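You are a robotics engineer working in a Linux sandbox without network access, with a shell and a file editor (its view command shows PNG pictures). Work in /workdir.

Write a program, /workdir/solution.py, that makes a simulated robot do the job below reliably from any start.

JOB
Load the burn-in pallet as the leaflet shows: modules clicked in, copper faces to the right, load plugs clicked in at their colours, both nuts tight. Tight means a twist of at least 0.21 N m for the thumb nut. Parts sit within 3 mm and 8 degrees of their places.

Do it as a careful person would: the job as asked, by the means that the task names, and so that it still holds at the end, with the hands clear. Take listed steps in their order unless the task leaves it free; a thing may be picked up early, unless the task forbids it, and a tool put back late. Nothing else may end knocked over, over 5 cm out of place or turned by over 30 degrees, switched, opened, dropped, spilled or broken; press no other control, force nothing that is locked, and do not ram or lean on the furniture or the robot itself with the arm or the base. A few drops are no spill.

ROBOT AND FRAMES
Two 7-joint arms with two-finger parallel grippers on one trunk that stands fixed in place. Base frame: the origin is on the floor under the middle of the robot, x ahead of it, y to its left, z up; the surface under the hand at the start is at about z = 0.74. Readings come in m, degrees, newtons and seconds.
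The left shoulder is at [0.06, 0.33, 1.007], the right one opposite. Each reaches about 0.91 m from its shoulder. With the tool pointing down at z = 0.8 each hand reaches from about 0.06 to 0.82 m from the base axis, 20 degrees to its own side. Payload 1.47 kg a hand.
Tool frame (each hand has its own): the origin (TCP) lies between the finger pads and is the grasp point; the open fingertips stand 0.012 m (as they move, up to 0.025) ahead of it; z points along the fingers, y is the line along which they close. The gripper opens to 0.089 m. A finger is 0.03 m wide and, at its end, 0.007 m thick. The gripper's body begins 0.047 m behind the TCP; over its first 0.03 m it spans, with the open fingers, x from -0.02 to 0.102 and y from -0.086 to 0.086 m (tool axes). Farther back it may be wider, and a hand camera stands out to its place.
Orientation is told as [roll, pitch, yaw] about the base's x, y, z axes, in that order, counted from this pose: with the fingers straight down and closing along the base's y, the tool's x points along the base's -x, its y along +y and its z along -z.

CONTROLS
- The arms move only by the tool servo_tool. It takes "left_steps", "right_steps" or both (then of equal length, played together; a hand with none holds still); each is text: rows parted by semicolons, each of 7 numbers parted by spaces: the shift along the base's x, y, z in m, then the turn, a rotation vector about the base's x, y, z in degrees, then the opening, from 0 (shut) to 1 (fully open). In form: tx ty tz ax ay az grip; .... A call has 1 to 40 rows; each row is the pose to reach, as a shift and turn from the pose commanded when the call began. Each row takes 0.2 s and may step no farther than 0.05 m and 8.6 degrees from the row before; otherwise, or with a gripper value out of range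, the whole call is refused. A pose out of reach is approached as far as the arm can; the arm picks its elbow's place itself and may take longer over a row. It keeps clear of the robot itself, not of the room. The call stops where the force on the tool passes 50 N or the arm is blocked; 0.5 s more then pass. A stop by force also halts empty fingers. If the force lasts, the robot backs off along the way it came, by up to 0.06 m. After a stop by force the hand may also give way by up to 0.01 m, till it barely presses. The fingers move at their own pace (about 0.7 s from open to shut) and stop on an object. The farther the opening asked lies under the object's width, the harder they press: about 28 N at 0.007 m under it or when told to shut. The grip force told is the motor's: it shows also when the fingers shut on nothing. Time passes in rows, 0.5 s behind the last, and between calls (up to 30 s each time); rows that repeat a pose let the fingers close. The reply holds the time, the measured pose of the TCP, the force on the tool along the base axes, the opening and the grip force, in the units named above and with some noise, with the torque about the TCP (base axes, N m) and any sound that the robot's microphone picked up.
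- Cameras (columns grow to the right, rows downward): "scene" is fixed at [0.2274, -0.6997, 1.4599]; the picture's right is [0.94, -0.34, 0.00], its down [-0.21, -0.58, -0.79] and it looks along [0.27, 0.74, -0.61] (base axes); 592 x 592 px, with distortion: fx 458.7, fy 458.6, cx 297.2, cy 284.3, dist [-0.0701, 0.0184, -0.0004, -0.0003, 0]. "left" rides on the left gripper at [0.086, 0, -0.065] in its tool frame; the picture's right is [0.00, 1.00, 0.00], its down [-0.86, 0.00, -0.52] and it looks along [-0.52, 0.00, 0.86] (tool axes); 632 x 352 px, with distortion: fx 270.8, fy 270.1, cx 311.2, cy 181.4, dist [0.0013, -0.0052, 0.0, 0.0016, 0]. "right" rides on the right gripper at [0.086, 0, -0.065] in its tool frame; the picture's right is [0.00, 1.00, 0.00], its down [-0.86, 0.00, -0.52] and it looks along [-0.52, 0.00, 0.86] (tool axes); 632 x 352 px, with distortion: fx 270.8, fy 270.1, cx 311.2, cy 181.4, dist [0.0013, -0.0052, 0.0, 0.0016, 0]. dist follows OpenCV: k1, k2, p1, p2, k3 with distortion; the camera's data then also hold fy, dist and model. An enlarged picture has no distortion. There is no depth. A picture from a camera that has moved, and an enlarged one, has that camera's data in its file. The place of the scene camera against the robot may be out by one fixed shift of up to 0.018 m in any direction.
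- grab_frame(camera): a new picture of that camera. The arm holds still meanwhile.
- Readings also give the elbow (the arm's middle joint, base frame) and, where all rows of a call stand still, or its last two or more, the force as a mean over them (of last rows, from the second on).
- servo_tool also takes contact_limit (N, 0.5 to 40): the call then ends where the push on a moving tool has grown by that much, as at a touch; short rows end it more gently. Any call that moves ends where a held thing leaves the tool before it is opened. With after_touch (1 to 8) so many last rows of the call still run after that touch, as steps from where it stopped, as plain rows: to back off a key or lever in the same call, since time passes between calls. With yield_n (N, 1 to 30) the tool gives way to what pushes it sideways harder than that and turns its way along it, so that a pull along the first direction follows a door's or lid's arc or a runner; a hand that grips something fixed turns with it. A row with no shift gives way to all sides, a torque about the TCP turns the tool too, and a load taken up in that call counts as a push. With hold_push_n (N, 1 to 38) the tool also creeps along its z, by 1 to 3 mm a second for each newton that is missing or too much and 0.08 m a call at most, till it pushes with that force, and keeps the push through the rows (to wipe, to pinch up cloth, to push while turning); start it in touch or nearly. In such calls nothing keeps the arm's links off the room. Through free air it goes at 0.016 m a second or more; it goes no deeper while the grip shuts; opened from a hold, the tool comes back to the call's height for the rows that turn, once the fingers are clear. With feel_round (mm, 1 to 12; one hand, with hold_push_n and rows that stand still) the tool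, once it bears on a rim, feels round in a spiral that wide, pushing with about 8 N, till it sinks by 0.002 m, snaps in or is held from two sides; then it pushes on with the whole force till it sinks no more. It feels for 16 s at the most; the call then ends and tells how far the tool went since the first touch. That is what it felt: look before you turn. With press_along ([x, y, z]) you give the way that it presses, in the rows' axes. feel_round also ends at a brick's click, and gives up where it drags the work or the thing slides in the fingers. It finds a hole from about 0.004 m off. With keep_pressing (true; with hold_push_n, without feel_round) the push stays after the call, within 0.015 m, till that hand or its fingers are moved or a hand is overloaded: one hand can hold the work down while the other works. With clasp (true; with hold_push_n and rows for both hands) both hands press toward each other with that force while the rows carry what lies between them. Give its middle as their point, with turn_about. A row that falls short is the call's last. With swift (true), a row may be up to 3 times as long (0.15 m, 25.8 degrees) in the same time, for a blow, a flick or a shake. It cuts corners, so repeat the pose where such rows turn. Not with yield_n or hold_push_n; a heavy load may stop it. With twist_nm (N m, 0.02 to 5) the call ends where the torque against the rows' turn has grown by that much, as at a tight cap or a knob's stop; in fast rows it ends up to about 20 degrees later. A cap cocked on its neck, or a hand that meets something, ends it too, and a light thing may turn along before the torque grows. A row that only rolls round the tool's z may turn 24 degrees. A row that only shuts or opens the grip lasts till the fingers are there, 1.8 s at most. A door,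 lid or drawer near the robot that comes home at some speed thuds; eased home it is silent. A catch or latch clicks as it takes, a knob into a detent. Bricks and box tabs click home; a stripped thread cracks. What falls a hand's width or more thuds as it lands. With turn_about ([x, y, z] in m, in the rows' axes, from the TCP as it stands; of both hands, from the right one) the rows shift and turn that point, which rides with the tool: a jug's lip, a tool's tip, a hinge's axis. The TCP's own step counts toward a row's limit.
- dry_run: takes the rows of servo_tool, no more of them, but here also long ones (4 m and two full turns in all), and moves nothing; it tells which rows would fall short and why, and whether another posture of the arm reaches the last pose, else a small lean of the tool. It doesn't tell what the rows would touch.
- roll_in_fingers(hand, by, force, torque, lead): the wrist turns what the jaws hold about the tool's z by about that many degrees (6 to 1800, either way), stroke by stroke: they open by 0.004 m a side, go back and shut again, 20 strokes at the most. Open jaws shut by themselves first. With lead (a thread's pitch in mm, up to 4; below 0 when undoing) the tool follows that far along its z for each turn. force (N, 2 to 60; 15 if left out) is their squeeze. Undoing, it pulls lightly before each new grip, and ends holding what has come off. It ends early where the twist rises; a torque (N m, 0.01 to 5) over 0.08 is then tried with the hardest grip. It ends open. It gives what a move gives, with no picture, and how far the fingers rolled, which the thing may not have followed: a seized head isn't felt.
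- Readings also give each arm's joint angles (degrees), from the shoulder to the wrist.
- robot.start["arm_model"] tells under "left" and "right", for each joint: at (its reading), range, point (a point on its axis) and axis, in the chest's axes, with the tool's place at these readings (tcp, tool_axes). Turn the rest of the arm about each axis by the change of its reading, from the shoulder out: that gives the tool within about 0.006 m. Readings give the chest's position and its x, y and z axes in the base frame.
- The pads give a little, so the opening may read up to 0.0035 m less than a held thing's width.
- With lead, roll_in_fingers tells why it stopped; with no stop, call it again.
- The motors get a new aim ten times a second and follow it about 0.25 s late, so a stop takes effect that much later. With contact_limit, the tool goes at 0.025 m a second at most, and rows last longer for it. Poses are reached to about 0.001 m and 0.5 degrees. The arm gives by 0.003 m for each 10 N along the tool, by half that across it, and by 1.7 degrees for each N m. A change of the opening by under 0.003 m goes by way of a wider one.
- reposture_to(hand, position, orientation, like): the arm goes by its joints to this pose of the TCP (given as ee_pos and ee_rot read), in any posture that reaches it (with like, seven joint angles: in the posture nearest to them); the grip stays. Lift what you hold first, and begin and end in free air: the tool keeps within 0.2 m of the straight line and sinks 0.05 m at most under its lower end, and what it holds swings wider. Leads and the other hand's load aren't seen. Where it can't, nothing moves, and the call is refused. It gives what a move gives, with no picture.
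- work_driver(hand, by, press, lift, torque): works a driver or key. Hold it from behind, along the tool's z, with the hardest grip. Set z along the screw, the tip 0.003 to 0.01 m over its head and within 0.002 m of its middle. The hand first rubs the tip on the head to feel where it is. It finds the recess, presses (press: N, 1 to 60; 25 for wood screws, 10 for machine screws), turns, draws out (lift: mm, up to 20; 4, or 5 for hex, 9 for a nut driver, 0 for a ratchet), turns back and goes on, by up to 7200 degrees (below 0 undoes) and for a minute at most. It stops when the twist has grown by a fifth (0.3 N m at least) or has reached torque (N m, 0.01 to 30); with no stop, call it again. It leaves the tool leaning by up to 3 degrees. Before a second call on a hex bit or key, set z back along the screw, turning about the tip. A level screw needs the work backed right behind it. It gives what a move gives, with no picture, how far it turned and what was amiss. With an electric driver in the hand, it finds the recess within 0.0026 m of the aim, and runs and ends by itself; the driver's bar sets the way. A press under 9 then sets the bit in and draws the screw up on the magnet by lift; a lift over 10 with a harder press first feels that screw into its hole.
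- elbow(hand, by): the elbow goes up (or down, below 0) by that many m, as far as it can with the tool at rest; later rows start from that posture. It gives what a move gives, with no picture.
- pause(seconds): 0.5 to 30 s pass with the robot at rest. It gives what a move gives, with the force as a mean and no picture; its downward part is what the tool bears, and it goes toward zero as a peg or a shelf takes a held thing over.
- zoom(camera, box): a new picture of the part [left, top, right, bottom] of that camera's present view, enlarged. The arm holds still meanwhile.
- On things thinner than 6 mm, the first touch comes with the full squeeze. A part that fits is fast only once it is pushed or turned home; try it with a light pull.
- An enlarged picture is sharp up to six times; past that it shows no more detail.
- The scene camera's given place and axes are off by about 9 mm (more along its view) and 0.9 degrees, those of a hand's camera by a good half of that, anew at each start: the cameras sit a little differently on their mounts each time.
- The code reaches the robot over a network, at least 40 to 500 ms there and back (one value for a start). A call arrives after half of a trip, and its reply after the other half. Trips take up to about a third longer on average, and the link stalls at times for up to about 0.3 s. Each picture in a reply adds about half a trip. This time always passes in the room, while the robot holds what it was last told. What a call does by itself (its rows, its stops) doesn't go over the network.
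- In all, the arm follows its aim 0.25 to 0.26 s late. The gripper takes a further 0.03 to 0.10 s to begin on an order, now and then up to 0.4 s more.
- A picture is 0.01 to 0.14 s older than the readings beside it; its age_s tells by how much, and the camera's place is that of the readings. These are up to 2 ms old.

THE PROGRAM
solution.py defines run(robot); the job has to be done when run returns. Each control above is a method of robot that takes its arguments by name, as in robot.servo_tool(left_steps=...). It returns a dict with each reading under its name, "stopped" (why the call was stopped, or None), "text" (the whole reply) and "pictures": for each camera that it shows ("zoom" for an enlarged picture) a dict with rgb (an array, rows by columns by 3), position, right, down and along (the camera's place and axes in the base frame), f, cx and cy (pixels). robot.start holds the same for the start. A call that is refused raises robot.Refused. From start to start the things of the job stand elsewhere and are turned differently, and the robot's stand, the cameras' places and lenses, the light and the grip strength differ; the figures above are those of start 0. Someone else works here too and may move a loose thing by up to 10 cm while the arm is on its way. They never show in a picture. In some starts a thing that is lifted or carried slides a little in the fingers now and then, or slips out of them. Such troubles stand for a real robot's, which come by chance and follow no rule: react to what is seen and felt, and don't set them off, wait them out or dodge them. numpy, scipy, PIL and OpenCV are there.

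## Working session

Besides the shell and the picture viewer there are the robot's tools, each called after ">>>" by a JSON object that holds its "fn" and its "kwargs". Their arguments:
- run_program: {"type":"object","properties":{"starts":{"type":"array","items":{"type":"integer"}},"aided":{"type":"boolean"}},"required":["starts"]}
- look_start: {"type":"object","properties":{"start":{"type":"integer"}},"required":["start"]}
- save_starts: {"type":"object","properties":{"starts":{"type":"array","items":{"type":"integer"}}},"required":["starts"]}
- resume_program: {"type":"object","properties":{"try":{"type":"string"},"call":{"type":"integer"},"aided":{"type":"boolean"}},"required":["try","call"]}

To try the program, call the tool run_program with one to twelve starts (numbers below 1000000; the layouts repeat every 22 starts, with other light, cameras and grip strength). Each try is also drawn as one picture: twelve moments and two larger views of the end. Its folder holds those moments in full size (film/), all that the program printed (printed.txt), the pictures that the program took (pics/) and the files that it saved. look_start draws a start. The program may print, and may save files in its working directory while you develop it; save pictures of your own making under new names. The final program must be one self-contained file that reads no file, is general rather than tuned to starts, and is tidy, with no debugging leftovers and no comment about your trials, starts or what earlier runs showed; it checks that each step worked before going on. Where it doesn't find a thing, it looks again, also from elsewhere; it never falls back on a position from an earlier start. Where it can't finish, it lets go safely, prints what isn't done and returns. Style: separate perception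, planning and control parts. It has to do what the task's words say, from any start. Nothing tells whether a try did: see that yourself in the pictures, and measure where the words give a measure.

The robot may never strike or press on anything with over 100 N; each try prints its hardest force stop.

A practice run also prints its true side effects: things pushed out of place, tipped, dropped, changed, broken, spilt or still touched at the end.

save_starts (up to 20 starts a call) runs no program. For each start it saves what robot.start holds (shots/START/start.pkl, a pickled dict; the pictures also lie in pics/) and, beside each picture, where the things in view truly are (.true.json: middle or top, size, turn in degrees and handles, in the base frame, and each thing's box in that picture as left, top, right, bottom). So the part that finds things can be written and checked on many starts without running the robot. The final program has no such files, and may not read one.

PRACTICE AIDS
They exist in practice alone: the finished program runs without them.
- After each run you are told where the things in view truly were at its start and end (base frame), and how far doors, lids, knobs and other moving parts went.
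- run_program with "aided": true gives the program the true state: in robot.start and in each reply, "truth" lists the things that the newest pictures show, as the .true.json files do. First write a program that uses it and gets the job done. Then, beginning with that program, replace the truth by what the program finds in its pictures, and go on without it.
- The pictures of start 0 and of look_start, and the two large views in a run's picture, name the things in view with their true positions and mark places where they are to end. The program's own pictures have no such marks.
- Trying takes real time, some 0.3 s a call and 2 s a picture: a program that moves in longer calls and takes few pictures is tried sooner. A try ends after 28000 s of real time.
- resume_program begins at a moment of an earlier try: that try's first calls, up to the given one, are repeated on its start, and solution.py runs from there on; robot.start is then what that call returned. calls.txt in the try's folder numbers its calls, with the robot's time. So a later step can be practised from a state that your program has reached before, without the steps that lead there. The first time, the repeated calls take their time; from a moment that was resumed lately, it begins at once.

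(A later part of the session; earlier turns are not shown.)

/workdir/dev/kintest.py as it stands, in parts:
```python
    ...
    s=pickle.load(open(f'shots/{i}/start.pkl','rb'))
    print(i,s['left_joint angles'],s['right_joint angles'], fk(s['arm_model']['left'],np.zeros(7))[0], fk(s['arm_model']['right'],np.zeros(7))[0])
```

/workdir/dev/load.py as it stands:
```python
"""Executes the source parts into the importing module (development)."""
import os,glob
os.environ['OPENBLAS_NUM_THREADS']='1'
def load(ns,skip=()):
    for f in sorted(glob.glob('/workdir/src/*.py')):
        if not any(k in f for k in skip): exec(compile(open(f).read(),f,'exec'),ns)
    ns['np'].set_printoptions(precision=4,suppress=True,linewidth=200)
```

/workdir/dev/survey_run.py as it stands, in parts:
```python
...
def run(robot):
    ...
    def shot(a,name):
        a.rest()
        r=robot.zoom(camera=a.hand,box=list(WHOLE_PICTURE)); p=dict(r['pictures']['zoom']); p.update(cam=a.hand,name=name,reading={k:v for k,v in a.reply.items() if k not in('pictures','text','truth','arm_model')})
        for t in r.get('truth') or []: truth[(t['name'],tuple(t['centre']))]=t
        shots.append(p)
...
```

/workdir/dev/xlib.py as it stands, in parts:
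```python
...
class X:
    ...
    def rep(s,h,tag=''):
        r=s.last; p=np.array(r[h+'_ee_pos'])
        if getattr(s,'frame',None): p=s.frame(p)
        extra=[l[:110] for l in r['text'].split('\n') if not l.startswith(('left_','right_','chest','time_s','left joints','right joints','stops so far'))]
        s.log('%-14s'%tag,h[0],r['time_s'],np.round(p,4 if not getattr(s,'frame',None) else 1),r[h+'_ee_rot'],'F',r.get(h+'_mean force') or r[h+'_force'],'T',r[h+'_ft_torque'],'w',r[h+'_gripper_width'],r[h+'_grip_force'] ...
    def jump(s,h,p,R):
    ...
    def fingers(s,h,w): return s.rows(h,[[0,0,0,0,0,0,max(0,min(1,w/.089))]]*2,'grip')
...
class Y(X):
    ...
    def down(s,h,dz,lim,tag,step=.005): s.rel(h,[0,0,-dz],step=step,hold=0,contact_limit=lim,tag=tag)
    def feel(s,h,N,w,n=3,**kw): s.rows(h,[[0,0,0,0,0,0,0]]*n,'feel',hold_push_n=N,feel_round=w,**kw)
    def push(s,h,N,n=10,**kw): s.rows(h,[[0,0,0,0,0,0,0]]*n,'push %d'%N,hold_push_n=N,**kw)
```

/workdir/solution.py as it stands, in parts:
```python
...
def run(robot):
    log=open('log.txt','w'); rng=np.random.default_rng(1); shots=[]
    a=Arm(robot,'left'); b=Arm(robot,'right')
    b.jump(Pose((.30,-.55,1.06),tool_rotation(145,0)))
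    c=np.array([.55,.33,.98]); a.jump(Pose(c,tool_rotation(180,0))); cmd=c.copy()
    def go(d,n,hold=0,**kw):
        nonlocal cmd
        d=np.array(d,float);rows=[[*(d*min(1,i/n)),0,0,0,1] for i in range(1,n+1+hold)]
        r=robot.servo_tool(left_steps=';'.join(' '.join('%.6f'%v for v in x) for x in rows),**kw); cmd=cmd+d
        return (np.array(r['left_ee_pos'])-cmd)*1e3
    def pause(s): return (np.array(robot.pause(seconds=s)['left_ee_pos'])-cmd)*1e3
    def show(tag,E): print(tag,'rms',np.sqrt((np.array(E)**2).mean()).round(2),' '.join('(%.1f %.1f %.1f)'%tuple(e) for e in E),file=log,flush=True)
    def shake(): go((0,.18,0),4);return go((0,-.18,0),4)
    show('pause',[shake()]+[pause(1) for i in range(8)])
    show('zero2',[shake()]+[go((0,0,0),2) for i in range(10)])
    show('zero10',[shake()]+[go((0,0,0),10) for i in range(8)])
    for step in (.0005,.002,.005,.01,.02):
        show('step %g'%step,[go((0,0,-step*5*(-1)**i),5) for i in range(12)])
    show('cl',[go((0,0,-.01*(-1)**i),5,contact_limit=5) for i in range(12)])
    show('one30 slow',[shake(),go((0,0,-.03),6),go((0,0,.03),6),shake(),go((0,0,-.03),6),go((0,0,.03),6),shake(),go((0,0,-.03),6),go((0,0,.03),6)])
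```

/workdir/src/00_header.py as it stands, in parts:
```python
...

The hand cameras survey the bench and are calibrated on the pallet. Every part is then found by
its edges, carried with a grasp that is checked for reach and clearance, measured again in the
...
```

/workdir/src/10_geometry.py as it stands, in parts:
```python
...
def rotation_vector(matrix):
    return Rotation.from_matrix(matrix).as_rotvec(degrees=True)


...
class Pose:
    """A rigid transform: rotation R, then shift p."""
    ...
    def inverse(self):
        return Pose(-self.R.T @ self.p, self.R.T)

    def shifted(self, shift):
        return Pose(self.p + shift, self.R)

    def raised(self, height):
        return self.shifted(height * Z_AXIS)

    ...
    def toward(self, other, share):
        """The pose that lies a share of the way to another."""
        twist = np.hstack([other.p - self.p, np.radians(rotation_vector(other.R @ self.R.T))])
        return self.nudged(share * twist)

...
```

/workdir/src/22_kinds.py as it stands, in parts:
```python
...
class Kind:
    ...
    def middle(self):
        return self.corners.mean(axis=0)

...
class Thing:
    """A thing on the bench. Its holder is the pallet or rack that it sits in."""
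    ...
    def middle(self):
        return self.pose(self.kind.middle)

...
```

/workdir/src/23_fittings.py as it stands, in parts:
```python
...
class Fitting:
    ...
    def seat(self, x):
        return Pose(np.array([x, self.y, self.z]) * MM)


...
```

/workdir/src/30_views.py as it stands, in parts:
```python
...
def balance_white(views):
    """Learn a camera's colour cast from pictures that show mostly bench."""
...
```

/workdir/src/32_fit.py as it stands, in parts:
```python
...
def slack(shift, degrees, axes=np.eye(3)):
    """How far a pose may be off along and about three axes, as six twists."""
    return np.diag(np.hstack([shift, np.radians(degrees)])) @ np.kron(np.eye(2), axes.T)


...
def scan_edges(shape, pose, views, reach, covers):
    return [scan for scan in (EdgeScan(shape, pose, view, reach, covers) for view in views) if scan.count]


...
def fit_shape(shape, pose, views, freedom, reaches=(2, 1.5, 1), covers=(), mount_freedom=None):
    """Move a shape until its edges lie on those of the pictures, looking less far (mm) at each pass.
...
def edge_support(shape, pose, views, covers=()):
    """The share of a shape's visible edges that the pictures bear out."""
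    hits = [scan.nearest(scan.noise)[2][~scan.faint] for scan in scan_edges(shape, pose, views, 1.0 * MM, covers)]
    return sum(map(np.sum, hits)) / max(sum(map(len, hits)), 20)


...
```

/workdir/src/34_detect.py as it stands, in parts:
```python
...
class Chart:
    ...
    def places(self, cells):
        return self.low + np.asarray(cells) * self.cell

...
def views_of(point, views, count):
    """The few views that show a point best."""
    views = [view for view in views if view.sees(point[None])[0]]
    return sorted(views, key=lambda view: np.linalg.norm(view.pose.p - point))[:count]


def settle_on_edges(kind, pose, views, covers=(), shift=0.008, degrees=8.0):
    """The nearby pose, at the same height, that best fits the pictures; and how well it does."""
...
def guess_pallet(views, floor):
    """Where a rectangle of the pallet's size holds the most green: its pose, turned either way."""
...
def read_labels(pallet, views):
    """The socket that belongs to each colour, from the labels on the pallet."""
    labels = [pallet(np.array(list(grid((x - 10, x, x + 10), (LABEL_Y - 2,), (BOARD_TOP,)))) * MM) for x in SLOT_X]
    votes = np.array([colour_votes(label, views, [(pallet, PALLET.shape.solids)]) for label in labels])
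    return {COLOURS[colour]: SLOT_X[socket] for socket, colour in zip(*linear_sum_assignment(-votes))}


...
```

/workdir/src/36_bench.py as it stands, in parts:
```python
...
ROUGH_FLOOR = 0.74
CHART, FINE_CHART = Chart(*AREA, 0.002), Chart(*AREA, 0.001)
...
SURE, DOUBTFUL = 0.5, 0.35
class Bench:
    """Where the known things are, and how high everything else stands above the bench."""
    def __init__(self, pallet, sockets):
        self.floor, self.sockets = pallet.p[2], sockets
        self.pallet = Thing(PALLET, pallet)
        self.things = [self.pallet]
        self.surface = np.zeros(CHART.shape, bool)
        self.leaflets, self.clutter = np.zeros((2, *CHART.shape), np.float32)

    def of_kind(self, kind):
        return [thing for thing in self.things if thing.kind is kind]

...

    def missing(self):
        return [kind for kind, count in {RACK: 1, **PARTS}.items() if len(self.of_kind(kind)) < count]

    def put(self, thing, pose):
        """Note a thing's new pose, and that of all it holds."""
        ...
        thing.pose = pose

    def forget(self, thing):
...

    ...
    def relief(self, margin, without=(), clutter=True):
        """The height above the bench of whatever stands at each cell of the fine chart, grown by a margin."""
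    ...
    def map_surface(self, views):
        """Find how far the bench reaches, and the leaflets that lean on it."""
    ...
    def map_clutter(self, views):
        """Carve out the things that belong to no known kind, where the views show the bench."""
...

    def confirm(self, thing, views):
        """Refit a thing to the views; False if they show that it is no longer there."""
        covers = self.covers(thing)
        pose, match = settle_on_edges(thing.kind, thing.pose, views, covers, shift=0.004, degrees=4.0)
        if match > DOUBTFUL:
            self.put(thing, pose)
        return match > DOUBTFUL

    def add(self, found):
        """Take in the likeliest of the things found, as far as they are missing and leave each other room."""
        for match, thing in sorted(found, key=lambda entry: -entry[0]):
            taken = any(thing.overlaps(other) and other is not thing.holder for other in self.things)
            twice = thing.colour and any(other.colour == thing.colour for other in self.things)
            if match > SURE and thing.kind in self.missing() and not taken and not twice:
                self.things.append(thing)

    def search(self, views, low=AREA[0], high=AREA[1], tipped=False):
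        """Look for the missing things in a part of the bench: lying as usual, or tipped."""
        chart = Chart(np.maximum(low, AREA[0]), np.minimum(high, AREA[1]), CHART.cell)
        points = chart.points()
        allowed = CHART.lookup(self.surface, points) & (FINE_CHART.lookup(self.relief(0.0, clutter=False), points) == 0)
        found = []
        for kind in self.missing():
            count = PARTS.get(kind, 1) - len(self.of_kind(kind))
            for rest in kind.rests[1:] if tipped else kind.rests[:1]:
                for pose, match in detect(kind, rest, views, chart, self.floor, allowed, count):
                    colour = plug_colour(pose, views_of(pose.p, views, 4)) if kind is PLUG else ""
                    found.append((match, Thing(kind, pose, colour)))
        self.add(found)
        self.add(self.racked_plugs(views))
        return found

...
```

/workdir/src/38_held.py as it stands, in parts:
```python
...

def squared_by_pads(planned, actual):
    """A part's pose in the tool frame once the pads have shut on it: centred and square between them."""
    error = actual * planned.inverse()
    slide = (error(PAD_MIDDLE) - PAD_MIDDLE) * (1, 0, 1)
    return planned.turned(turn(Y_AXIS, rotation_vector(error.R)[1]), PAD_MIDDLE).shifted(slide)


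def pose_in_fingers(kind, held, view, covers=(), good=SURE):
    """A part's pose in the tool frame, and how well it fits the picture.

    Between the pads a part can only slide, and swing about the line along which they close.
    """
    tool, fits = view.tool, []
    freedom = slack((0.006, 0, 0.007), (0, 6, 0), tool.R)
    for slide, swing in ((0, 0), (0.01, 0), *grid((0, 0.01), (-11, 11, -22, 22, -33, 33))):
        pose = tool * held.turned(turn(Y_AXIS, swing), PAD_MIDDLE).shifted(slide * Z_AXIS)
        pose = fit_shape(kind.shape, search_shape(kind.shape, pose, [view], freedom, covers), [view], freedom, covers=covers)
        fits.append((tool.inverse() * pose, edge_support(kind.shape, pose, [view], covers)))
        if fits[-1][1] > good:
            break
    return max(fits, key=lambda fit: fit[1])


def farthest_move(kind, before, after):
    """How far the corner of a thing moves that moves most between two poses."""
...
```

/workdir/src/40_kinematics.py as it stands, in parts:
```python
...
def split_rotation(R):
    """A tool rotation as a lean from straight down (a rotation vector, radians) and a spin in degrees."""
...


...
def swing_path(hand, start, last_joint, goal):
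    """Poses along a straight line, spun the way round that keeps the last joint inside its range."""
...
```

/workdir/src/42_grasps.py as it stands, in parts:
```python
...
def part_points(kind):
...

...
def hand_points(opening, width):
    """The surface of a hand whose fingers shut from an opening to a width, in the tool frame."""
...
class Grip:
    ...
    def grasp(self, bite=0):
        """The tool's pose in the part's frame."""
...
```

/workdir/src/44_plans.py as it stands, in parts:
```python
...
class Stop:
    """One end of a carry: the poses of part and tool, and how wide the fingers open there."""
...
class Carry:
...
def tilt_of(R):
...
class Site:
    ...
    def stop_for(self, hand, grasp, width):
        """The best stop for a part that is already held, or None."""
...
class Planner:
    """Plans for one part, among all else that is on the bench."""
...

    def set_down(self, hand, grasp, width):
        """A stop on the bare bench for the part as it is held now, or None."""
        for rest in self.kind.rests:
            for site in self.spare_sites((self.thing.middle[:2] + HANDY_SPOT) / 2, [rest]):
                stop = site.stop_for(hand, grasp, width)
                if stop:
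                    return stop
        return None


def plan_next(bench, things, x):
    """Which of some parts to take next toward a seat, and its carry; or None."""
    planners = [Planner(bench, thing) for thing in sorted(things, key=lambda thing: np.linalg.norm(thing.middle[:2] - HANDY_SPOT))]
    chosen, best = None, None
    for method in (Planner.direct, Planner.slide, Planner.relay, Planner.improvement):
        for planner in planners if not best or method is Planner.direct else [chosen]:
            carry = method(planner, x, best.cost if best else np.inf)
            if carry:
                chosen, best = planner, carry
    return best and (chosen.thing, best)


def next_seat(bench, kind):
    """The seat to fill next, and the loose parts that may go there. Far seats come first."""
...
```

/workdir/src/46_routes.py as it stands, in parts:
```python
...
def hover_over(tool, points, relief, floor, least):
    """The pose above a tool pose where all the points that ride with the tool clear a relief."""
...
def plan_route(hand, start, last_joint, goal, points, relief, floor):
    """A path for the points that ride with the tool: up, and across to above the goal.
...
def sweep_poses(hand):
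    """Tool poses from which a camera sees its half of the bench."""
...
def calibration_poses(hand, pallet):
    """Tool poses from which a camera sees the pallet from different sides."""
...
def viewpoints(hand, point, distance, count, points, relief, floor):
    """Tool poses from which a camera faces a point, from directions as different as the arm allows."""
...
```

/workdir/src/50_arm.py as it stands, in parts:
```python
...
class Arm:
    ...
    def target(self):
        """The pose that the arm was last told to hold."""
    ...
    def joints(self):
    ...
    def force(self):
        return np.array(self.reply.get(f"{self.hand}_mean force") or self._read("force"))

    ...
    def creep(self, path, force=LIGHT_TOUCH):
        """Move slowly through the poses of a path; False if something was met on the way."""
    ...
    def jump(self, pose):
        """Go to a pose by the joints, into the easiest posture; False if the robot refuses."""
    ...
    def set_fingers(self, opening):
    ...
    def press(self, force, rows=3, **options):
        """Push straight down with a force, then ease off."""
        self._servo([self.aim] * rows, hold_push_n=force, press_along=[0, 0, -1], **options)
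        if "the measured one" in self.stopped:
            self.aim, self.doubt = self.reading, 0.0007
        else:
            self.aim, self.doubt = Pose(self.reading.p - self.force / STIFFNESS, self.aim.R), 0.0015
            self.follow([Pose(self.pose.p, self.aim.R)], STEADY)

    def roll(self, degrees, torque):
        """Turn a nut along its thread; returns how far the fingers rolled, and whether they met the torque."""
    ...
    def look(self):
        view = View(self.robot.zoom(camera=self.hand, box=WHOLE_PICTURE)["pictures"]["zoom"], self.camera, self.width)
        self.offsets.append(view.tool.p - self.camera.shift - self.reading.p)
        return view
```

```bash
cd /workdir; cat > src/52_mover.py <<'E'
# =============================================================================
# Control: getting about
# =============================================================================


class Mishap(Exception):
    """A step did not work; the bench has to be looked at again round a point."""

    def __init__(self, what, where):
        super().__init__(what)
        self.where = np.array(where)


class Stuck(Exception):
    """The job cannot be finished."""


@dataclass
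class Load:
    """A part in the fingers: its width, its pose in the tool frame, and that pose as the camera last saw it."""
    thing: Thing
    width: float
    held: Pose
    seen: Pose


class Mover:
    """Takes one hand at a time about the bench, with its load, while the other is parked."""

    def __init__(self, robot):
        self.arms = {hand: Arm(robot, hand) for hand in SHOULDER}
        self.arm = self.bench = self.load = None

    def surroundings(self):
        """The points that ride with the tool, the relief that they have to clear, and its floor."""
        arm, load = self.arm, self.load
        points = hand_points(round(max(arm.opening, arm.width), 3), round(arm.width, 3))
        if load:
            points = np.vstack([points, load.held(part_points(load.thing.kind))])
        if not self.bench:
            return points, np.zeros(FINE_CHART.shape), ROUGH_FLOOR
        return points, self.bench.relief(ROUTE_MARGIN, without=[load.thing] if load else []), self.bench.floor

    def use(self, hand):
        if self.arm is not self.arms[hand]:
            self.park()
            self.arm = self.arms[hand]
        return self.arm

    def park(self):
        if self.arm:
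            self._cross(PARKED[self.arm.hand])
            self.arm.jump(PARKED[self.arm.hand])
            self.arm = None

    def check_load(self):
        """Note where the load is now, or raise a mishap if it has left the fingers."""
        load = self.load
        if load:
            load.thing.pose = self.arm.pose * load.held
            if self.arm.width < load.width - 0.006:
                self.load = None
                self.bench.forget(load.thing)
                raise Mishap(f"the {load.thing} slipped out of the fingers", load.thing.middle)

    def _cross(self, goal):
        """Go over everything toward a pose; returns the pose reached, or None if the arm fell short."""
        arm = self.arm
        path = plan_route(arm.hand, arm.target, arm.joints[6], goal, *self.surroundings())
        arrived = arm.follow(path + path[-1:])
        self.check_load()
        return path[-1] if arrived else None

    def go(self, goal):
        """Go to a pose in free air, feeling the way where that lies low."""
        arm = self.arm
        reached = self._cross(goal)
        if not reached:
            self.park()
            reached = self.use(arm.hand) and self._cross(goal)
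        if not reached or (reached.gap(goal)[0] > 0.001 and not arm.creep([goal, goal])):
            self.check_load()
            self.rise()
            raise Mishap("the way is blocked", goal.p)
        self.check_load()

    def hover(self, tool, least=HOVER):
        """Go to just above a pose."""
        self.go(hover_over(tool, *self.surroundings(), least))

    def rise(self, least=0.0):
        """Go straight up until hand and load are clear of everything."""
        start = self.arm.target
        top = hover_over(start, *self.surroundings(), least)
        self.arm.follow([start.toward(top, 0.004 / max(top.p[2] - start.p[2], 0.004)), top, top], STEADY)
        self.check_load()

    def look_from(self, pose):
        self.go(pose)
        return self.arm.look()
E
cat > src/54_scout.py <<'E'
# =============================================================================
# Control: looking
# =============================================================================

WELL_CALIBRATED = 0.6
LOOK_DISTANCE, LOOK_REACH = 0.26, 0.17


class Scout:
    """Takes the cameras round and keeps the state of the bench true."""

    def __init__(self, mover):
        self.mover = mover

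    @property
    def bench(self):
        return self.mover.bench

    def sweep(self, hand):
        arm, views = self.mover.use(hand), []
        arm.opening = 0.0
        for pose in sweep_poses(hand):
            arm.follow(swing_path(hand, arm.target, arm.joints[6], pose) + [pose, pose])
            views.append(arm.look())
        return views

    def survey(self):
        """Find the pallet, calibrate both cameras on it, and find all else."""
        for _ in range(3):
            sweeps = {hand: self.sweep(hand) for hand in SHOULDER}
            for views in sweeps.values():
                balance_white(views)
            views = sum(sweeps.values(), [])
            pallet, close_views = self.calibrate(sweeps, guess_pallet(views, ROUGH_FLOOR))
            if pallet:
                self.mover.bench = Bench(pallet, read_labels(pallet, views + close_views))
                self.bench.map_surface(views)
                self.bench.search(views)
                self.bench.map_clutter(views)
                return
        raise Stuck("the pallet was not found")

    def calibrate(self, sweeps, guesses):
        """The pallet's pose and the views taken of it, once both cameras agree on it."""
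        fits, views = {}, []
        for hand in reversed(sweeps):
            self.mover.use(hand).camera.shift[:] = 0.0
            close = [self.mover.look_from(pose) for pose in calibration_poses(hand, guesses[0])]
            fits[hand], support = calibrate(guesses, close, sweeps[hand])
            if support < WELL_CALIBRATED:
                return None, []
            guesses, views = [fits[hand]], views + close
        if farthest_move(PALLET, *fits.values()) > 0.005:
            return None, []
        pallet = Pose.toward(*fits.values(), 0.5)
        for hand, fit in fits.items():
            self.mover.arms[hand].camera.shift[:] = pallet.p - fit.p
        return pallet, views

    def look_round(self, point, count=3):
        """Views of a point from several sides, by the hand that holds a load or else the nearer one."""
        mover = self.mover
        if not mover.load:
            distances = {hand: np.linalg.norm(point - SHOULDER[hand]) - 0.08 * (arm is mover.arm)
                         for hand, arm in mover.arms.items()}
            mover.use(min(distances, key=distances.get)).opening = 0.0
        point = np.array([*point[:2], self.bench.floor + 0.02])
        return [mover.look_from(pose) for pose in viewpoints(mover.arm.hand, point, LOOK_DISTANCE, count, *mover.surroundings())]

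    def refresh(self, point):
        """Look again at all that lies round a point."""
        views = self.look_round(point)
        if not self.bench.follow_pallet(views):
            self.find_pallet()
        self.bench.update(views, point[:2] - LOOK_REACH, point[:2] + LOOK_REACH)

    def find_pallet(self):
        for _ in range(2):
            if self.bench.find_pallet(self.look_round(self.bench.pallet.middle)):
                return
        raise Stuck("the pallet was not found again")

    def find(self, wanted):
        """Look wherever something unknown lies, then all over the bench, until a test finds what is wanted."""
        for _ in range(2):
            for spot in self.bench.unknown_spots(LOOK_REACH / 2):
                self.refresh(spot)
                if wanted():
                    return True
            self.bench.update(sum((self.sweep(hand) for hand in SHOULDER), []), *AREA)
            if wanted():
                return True
        return False

    def sight(self, thing, views):
        """Refit a thing to views; returns the change of its pose."""
        before = thing.pose
        if not self.bench.confirm(thing, views, shift=0.008, degrees=8.0):
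            raise Mishap(f"the {thing} is not where it was", thing.middle)
        return thing.pose * before.inverse()
E
cat > src/56_handler.py <<'E'
# =============================================================================
# Control: handling a part
# =============================================================================

AS_PLANNED = 0.004
SEATED = 0.002
TIGHTENING_TORQUE = 0.3


class Handler:
    """Picks parts up, and puts them into their seats or down on the bench."""

    def __init__(self, mover, scout):
        self.mover, self.scout = mover, scout
        self.tightened = {}

    @property
    def bench(self):
        return self.mover.bench

    @property
    def arm(self):
        return self.mover.arm

    def run(self, thing, carry, x):
        """Do one carry, toward the seat at x."""
        if not self.take_hold(thing, carry):
            return
        if carry.use == "slide":
            self.slide(carry)
            return
        self.mover.rise(0.02)
        if carry.use == "fit":
            self.fit(carry.place, x)
        else:
            self.set_down(carry.place)

    def take_hold(self, thing, carry):
        """Shut the fingers on a part; False if it lies too far from where the carry was planned for."""
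        mover, before = self.mover, thing.pose
        if thing.kind is BAR:
            self.scout.sight(thing, self.scout.look_round(thing.middle, 2))
        arm = mover.use(carry.hand)
        arm.opening = carry.pick.opening
        mover.hover(thing.pose * before.inverse() * carry.pick.tool)
        self.scout.sight(thing, [arm.look()])
        if farthest_move(thing.kind, before, thing.pose) > AS_PLANNED:
            return False
        part, tool = (thing.pose * before.inverse() * pose for pose in (carry.pick.part, carry.pick.tool))
        arm.creep([tool.raised(arm.target.p[2] - tool.p[2]), *(tool.raised(FINE * k) for k in (3, 2, 1, 0))])
        if arm.pose.p[2] > tool.p[2] + 0.0035:
            mover.rise()
            raise Mishap(f"the hand met something on its way to the {thing}", thing.middle)
        arm.set_fingers(0.0)
        view = arm.look()
        held = squared_by_pads(carry.grasp.inverse(), view.tool.inverse() * part)
        seen, support = pose_in_fingers(thing.kind, held, view, self.bench.covers(thing))
        if abs(arm.width - carry.width) > 0.003:
            arm.set_fingers(carry.pick.opening)
            mover.rise()
            raise Mishap(f"the fingers missed the {thing}", thing.middle)
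        if support > SURE and farthest_move(thing.kind, held, seen) > AS_PLANNED:
            held = seen
        thing.holder = None
        mover.load = Load(thing, arm.width, held, seen if support > DOUBTFUL else held)
        return True

    def look_at_load(self):
        """Take a picture, and note how the load has slid in the fingers; returns the picture."""
        load, view = self.mover.load, self.arm.look()
        seen, support = pose_in_fingers(load.thing.kind, load.seen, view)
        if support > DOUBTFUL and farthest_move(load.thing.kind, load.seen, seen) > 0.0007:
            load.held, load.seen = seen * load.seen.inverse() * load.held, seen
        self.mover.check_load()
        return view

    def line_up(self, stop, x=None):
        """Hover over a stop, on the bench or in the seat at x; returns it as load and pallet now are."""
        mover, load, pallet = self.mover, self.mover.load, self.bench.pallet
        kind = load.thing.kind
        for _ in range(5):
            before = pallet.pose
            mover.hover(stop.tool, HOVER if x is None else (FITTINGS[kind].entry + 10) * MM)
            view = self.look_at_load()
            if x is not None and not self.bench.follow_pallet([view]):
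                self.scout.find_pallet()
            part = pallet.pose * before.inverse() * stop.part
            tool = part * load.held.inverse()
            if farthest_move(kind, stop.tool * load.held, part) < AS_PLANNED and tool.gap(stop.tool)[1] < 3:
                return Stop(part, tool, stop.opening, 0)
            planner = Planner(self.bench, load.thing)
            site = planner.site(part) if x is None else planner.seat(x)
            stop = site.stop_for(self.arm.hand, load.held.inverse(), load.width)
            if not stop:
                break
        raise Mishap(f"the {load.thing} cannot be put down as it is held", load.thing.middle)

    def let_go(self, opening, pose, holder=None):
        thing, self.mover.load = self.mover.load.thing, None
        thing.pose, thing.holder = pose, holder
        self.arm.set_fingers(opening)
        self.mover.rise(HOVER)

    def set_down(self, stop):
        arm, load = self.arm, self.mover.load
        stop = self.line_up(stop)
        arm.creep([stop.tool.raised(arm.target.p[2] - stop.tool.p[2]), *(stop.tool.raised(FINE * k) for k in range(3, -3, -1))])
        self.mover.check_load()
        if arm.pose.p[2] > stop.tool.p[2] + 0.006:
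            self.mover.rise(HOVER)
            raise Mishap(f"the {load.thing} met something on its way down", stop.part.p)
        self.let_go(stop.opening, stop.part)

    def slide(self, carry):
        shift = carry.place.part.p - carry.pick.part.p
        arm, thing = self.arm, self.mover.load.thing
        start = arm.target
        arm.creep([start.raised(0.001), start.raised(0.001).shifted(shift), start.shifted(shift)], force=8.0)
        self.let_go(carry.place.opening, thing.pose.shifted((arm.target.p - start.p) * (1, 1, 0)))

    def fit(self, stop, x):
        thing = self.mover.load.thing
        fitting = FITTINGS[thing.kind]
        for _ in range(3):
            stop = self.line_up(stop, x)
            if self.insert(stop.tool, fitting):
                if thing.kind is NUT:
                    self.screw_on(stop, x)
                else:
                    self.let_go(stop.opening, stop.part, self.bench.pallet)
                self.check_seated(thing)
                return
            self.mover.rise(fitting.entry * MM)
        raise Mishap(f"the {thing} does not go in", thing.middle)

    def insert(self, tool, fitting):
        """Lower the load into its seat, feeling for the way in where it bears on a rim; True once it is home."""
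        arm, clicks, entry = self.arm, self.arm.clicks, fitting.entry * MM

        def height():
            self.mover.check_load()
            return arm.pose.p[2] - tool.p[2]

        def is_home():
            return height() < 2 * SEATED and arm.clicks > clicks if fitting.clicks else height() < SEATED

        way = [entry + FINE * k for k in range(3, -3, -1) if entry + FINE * k > 3 * FINE] + [FINE * k for k in range(3, -3, -1)]
        arm.creep([tool.raised(level) for level in (arm.target.p[2] - tool.p[2], *way)])
        for _ in range(3):
            if is_home():
                break
            if height() < SEATED:
                arm.press(fitting.push, rows=8)
                return arm.clicks > clicks or self.is_fast()
            before = height()
            arm.press(fitting.push, feel_round=4)
            if not is_home() and height() > SEATED:
                arm.creep([arm.target.raised(level - height()) for level in way if level < height()])
            if height() > before - 0.001:
                break
        return is_home()

    def is_fast(self):
        """Try the load with a light pull."""
        start = self.arm.target
        held_back = not self.arm.creep([start.raised(0.001 * k) for k in range(1, 7)], force=2.5)
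        self.arm.creep([start])
        return held_back

    def tighten(self, turns):
        """Turn the nut between the fingers until it is tight, by so many turns at most; True if it got tight."""
        left = 360.0 * turns
        while left > 30:
            rolled, tight = self.arm.roll(min(left, 1800), TIGHTENING_TORQUE)
            left -= max(rolled, 90)
            if tight:
                return True
        return False

    def screw_on(self, stop, x):
        arm, nut, pallet = self.arm, self.mover.load.thing, self.bench.pallet
        way = FITTINGS[NUT].z - TIGHT_NUT_Z
        tight = self.tighten(way / THREAD_PITCH + 2)
        self.tightened[nut] = arm.hand, pallet.pose.inverse() * stop.tool.raised(-way * MM), stop.opening
        self.let_go(stop.opening, stop.part.raised(-way * MM), pallet)

    def retighten(self, nut):
        """Try a seated nut again; True if it is tight."""
        hand, tool, opening = self.tightened[nut]
        arm, pallet = self.mover.use(hand), self.bench.pallet
        arm.opening = opening
        for _ in range(2):
            self.mover.hover(pallet.pose * tool)
            if self.bench.follow_pallet([arm.look()]):
                break
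            self.scout.find_pallet()
        tool = pallet.pose * tool
        tight = arm.creep([tool.raised(arm.target.p[2] - tool.p[2]), *(tool.raised(FINE * k) for k in (3, 2, 1, 0))])
        tight = tight and self.tighten(2)
        self.mover.rise(HOVER)
        return tight

    def check_seated(self, thing):
        if not (self.bench.shows(thing, [self.arm.look()]) or self.bench.shows(thing, self.scout.look_round(thing.middle))):
            self.bench.forget(thing)
            raise Mishap(f"the {thing} is not in its seat", thing.middle)

    def free_hand(self):
        """Put whatever is held down on the bare bench."""
        mover = self.mover
        for _ in range(3):
            load = mover.load
            stop = load and Planner(self.bench, load.thing).set_down(self.arm.hand, load.held.inverse(), load.width)
            if stop:
                try:
                    self.set_down(stop)
                except Mishap:
                    continue
E
cat > src/58_job.py <<'E'
# =============================================================================
# Control: the job
# =============================================================================

SPARE_ATTEMPTS = 12


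class Job:
    """The steps of the leaflet, in their order."""

    def __init__(self, robot):
        self.mover = Mover(robot)
        self.scout = Scout(self.mover)
        self.handler = Handler(self.mover, self.scout)
        self.tight = set()

    @property
    def bench(self):
        return self.mover.bench

    def do(self):
        for arm in self.mover.arms.values():
            arm.jump(PARKED[arm.hand])
        self.scout.survey()
        for kind in PARTS:
            self.load_all(kind)
        self.tight = {nut for nut in self.bench.of_kind(NUT) if self.handler.retighten(nut)}

    def load_all(self, kind):
        mishap = None
        for _ in range(2 * PARTS[kind] + SPARE_ATTEMPTS):
            try:
                if mishap:
                    self.handler.free_hand()
                    self.scout.refresh(mishap.where)
                    mishap = None
                if not self.bench.empty_seats(kind):
                    return
                self.advance(kind)
            except Mishap as trouble:
                mishap = trouble
        raise Stuck(str(mishap or f"a {kind.name} cannot be brought to its seat"))

    def advance(self, kind):
        """Bring a part into the next seat, or nearer to it."""
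        if not next_seat(self.bench, kind)[1] and not self.scout.find(lambda: next_seat(self.bench, kind)[1]):
            raise Stuck(f"a {kind.name} was not found")
        x, things = next_seat(self.bench, kind)
        plan = plan_next(self.bench, things, x)
        if not plan:
            raise Mishap(f"the {things[0]} cannot be reached", things[0].middle)
        self.handler.run(*plan, x)

    def not_done(self):
        if not self.bench:
            return ["everything"]
        left = [f"{len(self.bench.empty_seats(kind))} x {kind.name}" for kind in PARTS if self.bench.empty_seats(kind)]
        return left + ["tightening the nuts"] * (len(self.tight) < PARTS[NUT])

    def finish(self):
        self.handler.free_hand()
        self.mover.park()


def run(robot):
    job = Job(robot)
    try:
        job.do()
    except (Stuck, Mishap, robot.Refused) as trouble:
        print(f"Stopped: {trouble}.")
    job.finish()
    print(f"Not done: {', '.join(job.not_done())}." if job.not_done() else "The pallet is loaded.")
E
python3 - <<'E'
p='/workdir/src/36_bench.py'; s=open(p).read()
s=s.replace('''    def missing(self):''','''    def empty_seats(self, kind):
        seated = [self.pallet.pose.inverse()(thing.middle)[0] / MM for thing in self.of_kind(kind) if thing.holder is self.pallet]
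        return [x for x in FITTINGS[kind].xs if all(abs(x - other) > 10 for other in seated)]

    def missing(self):''')
old=s[s.index('    def confirm(self'):s.index('    def add(self')]
new='''    def unknown_spots(self, reach):
        """Points round which all the clutter lies, the highest share of it first."""
        left, spots = np.float32(self.clutter > 0), []
        while left.sum() * CHART.cell ** 2 > 2e-4:
            share = cv2.blur(left, (int(reach / CHART.cell),) * 2) * left
            spots.append(np.array([*CHART.places(np.unravel_index(share.argmax(), share.shape)), self.floor]))
            left[np.linalg.norm(CHART.points() - spots[-1][:2], axis=2) < reach] = 0.0
        return spots

    def shows(self, thing, views):
        """Whether the views show a thing where it is believed to be."""
        return settle_on_edges(thing.kind, thing.pose, views, self.covers(thing), shift=0.002, degrees=2.0)[1] > DOUBTFUL

    def confirm(self, thing, views, shift=0.004, degrees=4.0):
        """Refit a thing to the views; False if they show that it is no longer there."""
        pose, match = settle_on_edges(thing.kind, thing.pose, views, self.covers(thing), shift, degrees)
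        if match > DOUBTFUL:
            self.put(thing, pose)
        return match > DOUBTFUL

    def follow_pallet(self, views):
        """Refit the pallet, as far as the views show it; False if they show that it has gone."""
        pallet, covers = self.pallet, self.covers(self.pallet)
        if sum(scan.count for scan in scan_edges(PALLET.shape, pallet.pose, views, MM, covers)) < 60:
            return True
        pose = fit_shape(PALLET.shape, pallet.pose, views, slack((0.001, 0.001, 0), (0, 0, 0.2)), covers=covers)
        if edge_support(PALLET.shape, pose, views, covers) < SURE:
            return self.confirm(pallet, views, 0.01, 4.0)
        self.put(pallet, pose)
        return True

    def find_pallet(self, views):
        """Find the pallet after it has been moved; False if the views do not show it."""
        before = self.pallet.pose
        self.put(self.pallet, min(guess_pallet(views, self.floor), key=lambda pose: pose.gap(before)[1]))
        if not self.confirm(self.pallet, views, 0.016, 4.0):
            self.put(self.pallet, before)
            return False
        return True

    def update(self, views, low, high):
        """Bring a part of the bench up to date."""
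        for thing in list(self.things):
            near = views_of(thing.middle, views, 4)
            inside = ((thing.middle[:2] > low) & (thing.middle[:2] < high)).all()
            if inside and len(near) > 1 and self.pallet not in (thing, thing.holder) and not self.confirm(thing, near):
                self.forget(thing)
        self.search(views, low, high, tipped=True)
        self.map_clutter(views)

'''
s=s.replace(old,new)
s=s.replace('"""Look for the missing things in a part of the bench: lying as usual, or tipped."""','"""Look for the missing things in a part of the bench, lying as usual or also tipped."""')
s=s.replace('kind.rests[1:] if tipped else kind.rests[:1]','kind.rests if tipped else kind.rests[:1]')
open(p,'w').write(s)
E
cat > dev/harness.py <<'E'


# ---- development harness (not part of the final program) ----
import os as _os, pickle as _pickle, time as _time, traceback as _tb, functools as _ft
np.set_printoptions(precision=1, suppress=True, linewidth=220)
_KINDS = {k.name: k for k in (PALLET, RACK, *PARTS)}


def _f(v):
    if isinstance(v, Pose): return 'P(%s y%.1f t%.1f)' % (' '.join('%.1f' % x for x in v.p * 1e3), split_rotation(v.R)[1] if v.R[2, 2] < 0 else v.yaw, min(tilt_of(v.R), 180 - tilt_of(v.R)))
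    if isinstance(v, Thing): return '%s@%s' % (v, _f(v.pose))
    if isinstance(v, Stop): return 'Stop(%s o%.0f L%d)' % (_f(v.tool), v.opening * 1e3, v.lean)
    if isinstance(v, Carry): return 'Carry(%s %s w%.0f c%.1f %s %s)' % (v.use, v.hand, v.width * 1e3, v.cost, _f(v.pick), _f(v.place))
    if isinstance(v, Kind): return v.name
    if isinstance(v, (float, np.floating)): return '%.3f' % v
    if isinstance(v, np.ndarray): return str(v * 1e3) if v.size < 5 else 'arr'
    if isinstance(v, (list, tuple)): return '[%s]' % ' '.join(map(_f, v)) if len(v) < 4 else '[%d]' % len(v)
    if isinstance(v, (str, int, bool, np.bool_, np.integer)) or v is None: return str(v)
    return '.'


def _d(a, b, about=np.zeros(3)):
    return 'd%s r%s' % ((b(about) - a(about)) * 1e3, rotation_vector(b.R @ a.R.T))


class _Spy:
    def __init__(s, robot):
        s.r, s.start, s.Refused, s.n, s.t = robot, robot.start, robot.Refused, 0, 0
        s.f, s.rec, s.truth, s.job, s.t0 = open('log.txt', 'w'), open('replies.pkl', 'wb'), [], None, _time.time()

    def log(s, *a): print(*a, file=s.f, flush=True)

    def __getattr__(s, name):
        def call(**kw):
            s.n += 1
            try: r = getattr(s.r, name)(**kw)
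            except s.Refused as e:
                s.log('  #%d %s REFUSED %s' % (s.n, name, e)); raise
            _pickle.dump((s.n, name, kw, {k: v for k, v in r.items() if k not in ('pictures', 'arm_model')}), s.rec); s.rec.flush()
            if r.get('truth'): s.truth = r['truth']
            h = kw.get('hand') or kw.get('camera') or ('left' if 'left_steps' in kw else 'right')
            if name == 'zoom': s.log('  #%d zoom %s' % (s.n, h[0])); return r
            s.t = r['time_s']
            rows = kw.get(h + '_steps', '').count(';') + 1
            opts = ' '.join('%s=%s' % (k[:7], v) for k, v in kw.items() if k in ('contact_limit', 'hold_push_n', 'feel_round', 'by', 'twist_nm'))
            more = [l[:150] for l in r['text'].split('\n') if not l.startswith(('left_', 'right_', 'chest', 'time_s', 'left joints', 'right joints', 'stops so far', 'truth'))]
            more = [l.replace('the force on the tool changed by as much as was asked; the commanded pose now lies on the row\'s line, as far along as the tool got', 'TOUCH')[:130] for l in more]
            s.log('  #%d %.0fs %s %s n%d %s' % (s.n, s.t, name[:5], h[0], rows, opts), np.array(r[h + '_ee_pos']) * 1e3, r[h + '_ee_rot'], 'F', np.array(r.get(h + '_mean force') or r[h + '_force']), 'w%.1f' % (r[h + '_gripper_width'] * 1e3), 'q', np.int32(r[h + '_joint angles']) if name[:5] == 'repos' or rows > 12 else '', more or '')
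            return r
        return call


def _state(job):
    B, m = job.bench, job.mover
    return dict(floor=B.floor, sockets=B.sockets, surface=np.packbits(B.surface), leaflets=np.uint8(B.leaflets * 500), clutter=np.uint8(B.clutter * 500 + .5),
                things=[(x.kind.name, x.pose.p, x.pose.R, x.colour, x.holder and x.holder.kind.name) for x in B.things], active=m.arm and m.arm.hand,
                arms={h: dict(mount=(a.camera.mount.p, a.camera.mount.R), shift=a.camera.shift, gains=a.camera.gains, aim=(a.aim.p, a.aim.R), doubt=a.doubt, opening=a.opening, offsets=a.offsets) for h, a in m.arms.items()})


def _restore(job, D):
    th, m = D['things'], job.mover
    B = m.bench = Bench(Pose(*th[0][1:3]), D['sockets']); B.floor = D['floor']
    B.surface = np.unpackbits(D['surface'])[:B.surface.size].reshape(B.surface.shape) > 0
    B.leaflets, B.clutter = np.float32(D['leaflets']) / 500, np.float32(D['clutter']) / 500
    things = [Thing(_KINDS[name], Pose(p, R), c) for name, p, R, c, h in th[1:]]
    B.things += things
    for t, e in zip(things, th[1:]): t.holder = B.of_kind(_KINDS[e[4]])[0] if e[4] else None
    for h, a in m.arms.items():
        d = D['arms'][h]; a.camera.mount, a.camera.shift, a.camera.gains = Pose(*d['mount']), d['shift'], d['gains']
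        a.aim, a.doubt, a.opening, a.offsets = Pose(*d['aim']), d['doubt'], d['opening'], d['offsets']
    m.arm = D['active'] and m.arms[D['active']]


def _trace(spy, owner, name, after=None):
    fn = owner[name] if isinstance(owner, dict) else getattr(owner, name)

    @_ft.wraps(fn)
    def traced(*a, **kw):
        t0, args = _time.process_time(), a if isinstance(owner, dict) else a[1:]
        text = ' '.join(_f(v) for v in args)
        if after is None: spy.log('>', name, text)
        try: r = fn(*a, **kw)
        except (Mishap, Stuck) as e:
            if not hasattr(e, 'told'): e.told = 1; spy.log('!! MISHAP', e, _f(getattr(e, 'where', None)))
            raise
        if after: 
            more = after(r, *a)
            if more is not None: spy.log('  =', name, more, 'cpu%.1f' % (_time.process_time() - t0))
        return r
    owner.__setitem__(name, traced) if isinstance(owner, dict) else setattr(owner, name, traced)


_real_run = run


def run(robot):
    spy, G = _Spy(robot), globals()
    spy.n = DEV.get('call', 0) if robot.start['time_s'] > 0 else 0

    def truth_of(kind, pose):
        near = [(np.linalg.norm((pose(kind.middle) - t['centre'])[:2]), i) for i, t in enumerate(spy.truth) if kind.name in t['name']]
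        if not near or min(near)[0] > .12: return ''
        t = spy.truth[min(near)[1]]
        return 'truth-est %s yaw %s tilt %s' % ((t['centre'] - pose(kind.middle)) * 1e3, t.get('yaw'), t.get('tilt'))
    for owner, names in ((Handler, ('run', 'take_hold', 'fit', 'set_down', 'slide', 'screw_on', 'retighten', 'free_hand', 'is_fast')), (Scout, ('survey', 'refresh', 'find', 'find_pallet', 'look_round')), (Mover, ('park',))):
        for name in names: _trace(spy, owner, name)
    _trace(spy, G, 'calibrate', lambda r, g, c, o: '%s mount %s' % (_f(r), _d(Pose(), c[0].camera.mount)))
    _trace(spy, G, 'plan_next', lambda r, *a: _f(a[2]))
    _trace(spy, G, 'pose_in_fingers', lambda r, kind, held, *a: '%s sup %.2f' % (_d(held, r[0], kind.middle), r[1]))
    _trace(spy, G, 'squared_by_pads', lambda r, planned, actual: 'actual %s kept %s' % (_d(planned, actual), _d(planned, r)))
    _trace(spy, Handler, 'insert', lambda r, h, tool, f: '%s off %s clicks %d' % (r, (h.bench.pallet.pose.R.T @ (h.arm.pose.p - tool.p)) * 1e3, h.arm.clicks))
    _trace(spy, Handler, 'tighten', lambda r, *a: r)
    _trace(spy, Bench, 'search', lambda r, B, *a: 'missing %s found %s' % ([k.name for k in B.missing()], ' '.join('%s:%.2f%s' % (t.kind.name[-4:], m, '*' * (t in B.things)) for m, t in sorted(r, key=lambda e: -e[0]) if m > .3)))
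    last = {}
    settle, follow = G['settle_on_edges'], Bench.follow_pallet
    def settle_spy(*a, **kw):
        last['fit'] = settle(*a, **kw); last['from'] = a[1]; return last['fit']
    G['settle_on_edges'] = settle_spy
    told = lambda r, B, t, v, *a: '%s %s views %d match %.2f %s %s' % (t, r, len(v), last['fit'][1], _d(last['from'], last['fit'][0], t.kind.middle), truth_of(t.kind, last['fit'][0]))
    _trace(spy, Bench, 'confirm', told); _trace(spy, Bench, 'shows', told)
    def follow_spy(B, views):
        before = B.pallet.pose; r = follow(B, views); c = B.covers(B.pallet)
        spy.log('  = follow_pallet', r, _d(before, B.pallet.pose), 'sup %.2f n %d' % (edge_support(PALLET.shape, B.pallet.pose, views, c), sum(s.count for s in scan_edges(PALLET.shape, B.pallet.pose, views, MM, c))))
        return r
    Bench.follow_pallet = follow_spy
    advance, do = Job.advance, Job.do
    def advance_spy(job, kind):
        spy.log('== ADVANCE', kind.name, 'call', spy.n, 't %.0f real %.0f cpu %.0f' % (spy.t, _time.time() - spy.t0, _time.process_time()))
        _pickle.dump(_state(job), open('state_%d.pkl' % spy.n, 'wb'))
        DEV['count'] = DEV.get('count', 0) + 1
        if kind.name == DEV.get('until') or DEV['count'] > DEV.get('most', 999): raise Stuck('dev stop')
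        return advance(job, kind)
    Job.advance = advance_spy
    if robot.start['time_s'] > 0:
        Scout.survey = lambda self: None
        def do_resumed(job):
            _restore(job, _pickle.load(open('/workdir/runs/%s/state_%d.pkl' % (DEV['try'], DEV['call']), 'rb')))
            replies = open('/workdir/runs/%s/replies.pkl' % DEV['try'], 'rb')
            while True:
                n, name, kw, r = _pickle.load(replies)
                if name != 'zoom':
                    for a in job.mover.arms.values(): a.reply = r
                if n >= DEV['call']: break
            jump, Arm.jump = Arm.jump, lambda *a: setattr(Arm, 'jump', jump) if a[0].hand == 'right' else None
            do(job)
        Job.do = do_resumed
        if 'left_ee_pos' not in robot.start: spy.start = dict(robot.start, **{h + k: v for h in SHOULDER for k, v in (('_ee_pos', [0, 0, 0]), ('_ee_rot', [0, 0, 0]))})
    try: _real_run(spy)
    except Exception:
        spy.log(_tb.format_exc()); print('CRASH', _tb.format_exc()[-600:])
    spy.log('== END t %.0f real %.0f cpu %.0f' % (spy.t, _time.time() - spy.t0, _time.process_time()))
E
cat > dev/build.py <<'E'
"""build.py [final | key=value ...]: joins the source parts into solution.py (with the harness unless final)."""
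import glob,sys
text='\n\n'.join(open(f).read().rstrip()+'\n' for f in sorted(glob.glob('/workdir/src/*.py')))
if sys.argv[1:]!=['final']:
    dev={k:int(v) if v.isdigit() else v for k,v in (a.split('=') for a in sys.argv[1:])}
    text="import os; os.environ['OPENBLAS_NUM_THREADS']='1'\n"+text+'\nDEV=%r\n'%dev+open('/workdir/dev/harness.py').read()
open('/workdir/solution.py','w').write(text); print(text.count('\n'),'lines')
E
python3 dev/build.py && python3 -c "import solution"; head -5 runs/015_start3/calls.txt; cat runs/015_start3/log.txt | head -3
```

```text
2500 lines
1 3.4 s reposture_to
2 7.2 s reposture_to
3 8.7 s servo_tool
4 10.1 s servo_tool
5 11.8 s pause
pause rms 1.21 (1.2 -1.3 -0.7) (1.4 -1.3 -0.8) (1.5 -1.3 -0.8) (1.4 -1.3 -0.8) (1.4 -1.3 -0.8) (1.5 -1.3 -0.8) (1.5 -1.3 -0.8) (1.5 -1.3 -0.8) (1.5 -1.3 -0.8)
zero2 rms 1.2 (-0.8 -0.7 1.6) (-0.5 -1.0 1.7) (-0.5 -1.0 1.8) (-0.5 -1.0 1.8) (-0.5 -1.0 1.8) (-0.5 -1.0 1.8) (-0.5 -1.0 1.8) (-0.5 -1.0 1.8) (-0.5 -1.0 1.7) (-0.5 -1.0 1.8) (-0.5 -1.0 1.8)
zero10 rms 0.62 (0.4 -0.2 -0.9) (0.6 -0.1 -0.9) (0.6 -0.1 -0.9) (0.6 -0.1 -0.9) (0.6 -0.1 -0.9) (0.6 -0.1 -0.9) (0.6 -0.1 -0.8) (0.6 -0.1 -0.9) (0.6 -0.1 -0.9)
```

```bash
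cd /workdir; python3 dev/build.py most=3
```

```text
2500 lines
```

>>> {"fn": "run_program", "kwargs": {"starts": [0,3], "aided": true}}

```text
start 0: the program ran to its end; ended at 339 s after 134 calls; force stops 0; side effects: none; picture: runs/016_start0/film.png
truly, at the start (base frame, m): burn-in pallet middle [0.604, 0.122, 0.793], turned -91.0 degrees; locking bar middle [0.723, 0.13, 0.746], turned -90.0 degrees; heat sink middle [0.424, 0.116, 0.767], turned -30.0 degrees; heat sink middle [0.424, 0.03, 0.767], turned -160.0 degrees; heat sink middle [0.317, -0.151, 0.767], turned 35.0 degrees; heat sink middle [0.789, -0.317, 0.767], turned 173.0 degrees; heat sink middle [0.776, -0.17, 0.767], turned -174.0 degrees; long sleeve middle [0.604, 0.51, 0.773], turned -125.0 degrees; long sleeve middle [0.767, 0.259, 0.773], turned 113.0 degrees; power module middle [0.368, 0.27, 0.761], turned 160.0 degrees; power module middle [0.489, 0.388, 0.761], turned 87.0 degrees; power module middle [0.466, 0.542, 0.761], turned -68.0 degrees; power module middle [0.65, 0.357, 0.761], turned -95.0 degrees; power module middle [0.657, 0.455, 0.761], turned -101.0 degrees; white load plug middle [0.566, -0.109, 0.748], turned -125.0 degrees; yellow load plug middle [0.563, -0.308, 0.748], turned 82.0 degrees
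truly, at the end (base frame, m): burn-in pallet middle [0.605, 0.122, 0.793], turned -91.0 degrees; locking bar middle [0.723, 0.13, 0.746], turned -90.0 degrees; heat sink middle [0.424, 0.116, 0.767], turned -30.0 degrees; heat sink middle [0.424, 0.03, 0.767], turned -160.0 degrees; heat sink middle [0.317, -0.151, 0.767], turned 35.0 degrees; heat sink middle [0.789, -0.317, 0.767], turned 173.0 degrees; heat sink middle [0.776, -0.17, 0.767], turned -174.0 degrees; long sleeve middle [0.604, 0.51, 0.773], turned -125.0 degrees; long sleeve middle [0.767, 0.259, 0.773], turned 113.0 degrees; power module middle [0.368, 0.27, 0.761], turned 160.0 degrees; power module middle [0.489, 0.388, 0.761], turned 87.0 degrees; power module middle [0.629, 0.07, 0.779], turned -91.0 degrees; power module middle [0.628, 0.017, 0.779], turned -91.0 degrees; power module middle [0.436, -0.072, 0.761], turned 30.0 degrees; white load plug middle [0.566, -0.109, 0.748], turned -125.0 degrees; yellow load plug middle [0.563, -0.308, 0.748], turned 82.0 degrees
Stopped: dev stop.
Not done: 3 x power module, 5 x heat sink, 5 x load plug, 2 x sleeve, 1 x locking bar, 2 x thumb nut, tightening the nuts.

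start 3: the program ran to its end; ended at 228 s after 95 calls; force stops 0; side effects: none; picture: runs/016_start3/film.png
truly, at the start (base frame, m): burn-in pallet middle [0.6, 0.125, 0.793], turned -93.0 degrees; locking bar middle [0.755, 0.124, 0.746], turned -88.0 degrees; heat sink middle [0.532, -0.185, 0.767], turned -100.0 degrees; heat sink middle [0.417, 0.184, 0.767], turned -89.0 degrees; heat sink middle [0.365, -0.146, 0.767], turned -64.0 degrees; heat sink middle [0.689, -0.352, 0.767], turned 158.0 degrees; heat sink middle [0.34, -0.037, 0.767], turned -130.0 degrees; long sleeve middle [0.611, 0.551, 0.773], turned -43.0 degrees; long sleeve middle [0.346, 0.431, 0.773], turned -61.0 degrees; power module middle [0.365, 0.318, 0.761], turned 69.0 degrees; power module middle [0.551, 0.358, 0.761], turned -73.0 degrees; power module middle [0.427, 0.4, 0.761], turned 98.0 degrees; power module middle [0.669, 0.374, 0.761], turned -92.0 degrees; power module middle [0.664, 0.423, 0.761], turned 88.0 degrees; white load plug middle [0.505, -0.09, 0.748], turned -160.0 degrees; yellow load plug middle [0.617, -0.174, 0.748], turned -110.0 degrees
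truly, at the end (base frame, m): burn-in pallet middle [0.6, 0.125, 0.793], turned -93.0 degrees; locking bar middle [0.755, 0.124, 0.746], turned -88.0 degrees; heat sink middle [0.532, -0.185, 0.767], turned -100.0 degrees; heat sink middle [0.417, 0.184, 0.767], turned -89.0 degrees; heat sink middle [0.365, -0.146, 0.767], turned -64.0 degrees; heat sink middle [0.689, -0.352, 0.767], turned 158.0 degrees; heat sink middle [0.34, -0.037, 0.767], turned -130.0 degrees; long sleeve middle [0.611, 0.551, 0.773], turned -43.0 degrees; long sleeve middle [0.346, 0.431, 0.773], turned -61.0 degrees; power module middle [0.365, 0.318, 0.761], turned 69.0 degrees; power module middle [0.622, 0.071, 0.779], turned -93.0 degrees; power module middle [0.427, 0.4, 0.761], turned 98.0 degrees; power module middle [0.62, 0.019, 0.779], turned -93.0 degrees; power module middle [0.625, 0.124, 0.779], turned -92.0 degrees; white load plug middle [0.505, -0.09, 0.748], turned -160.0 degrees; yellow load plug middle [0.617, -0.174, 0.748], turned -110.0 degrees
Stopped: dev stop.
Not done: 2 x power module, 5 x heat sink, 5 x load plug, 2 x sleeve, 1 x locking bar, 2 x thumb nut, tightening the nuts.
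```

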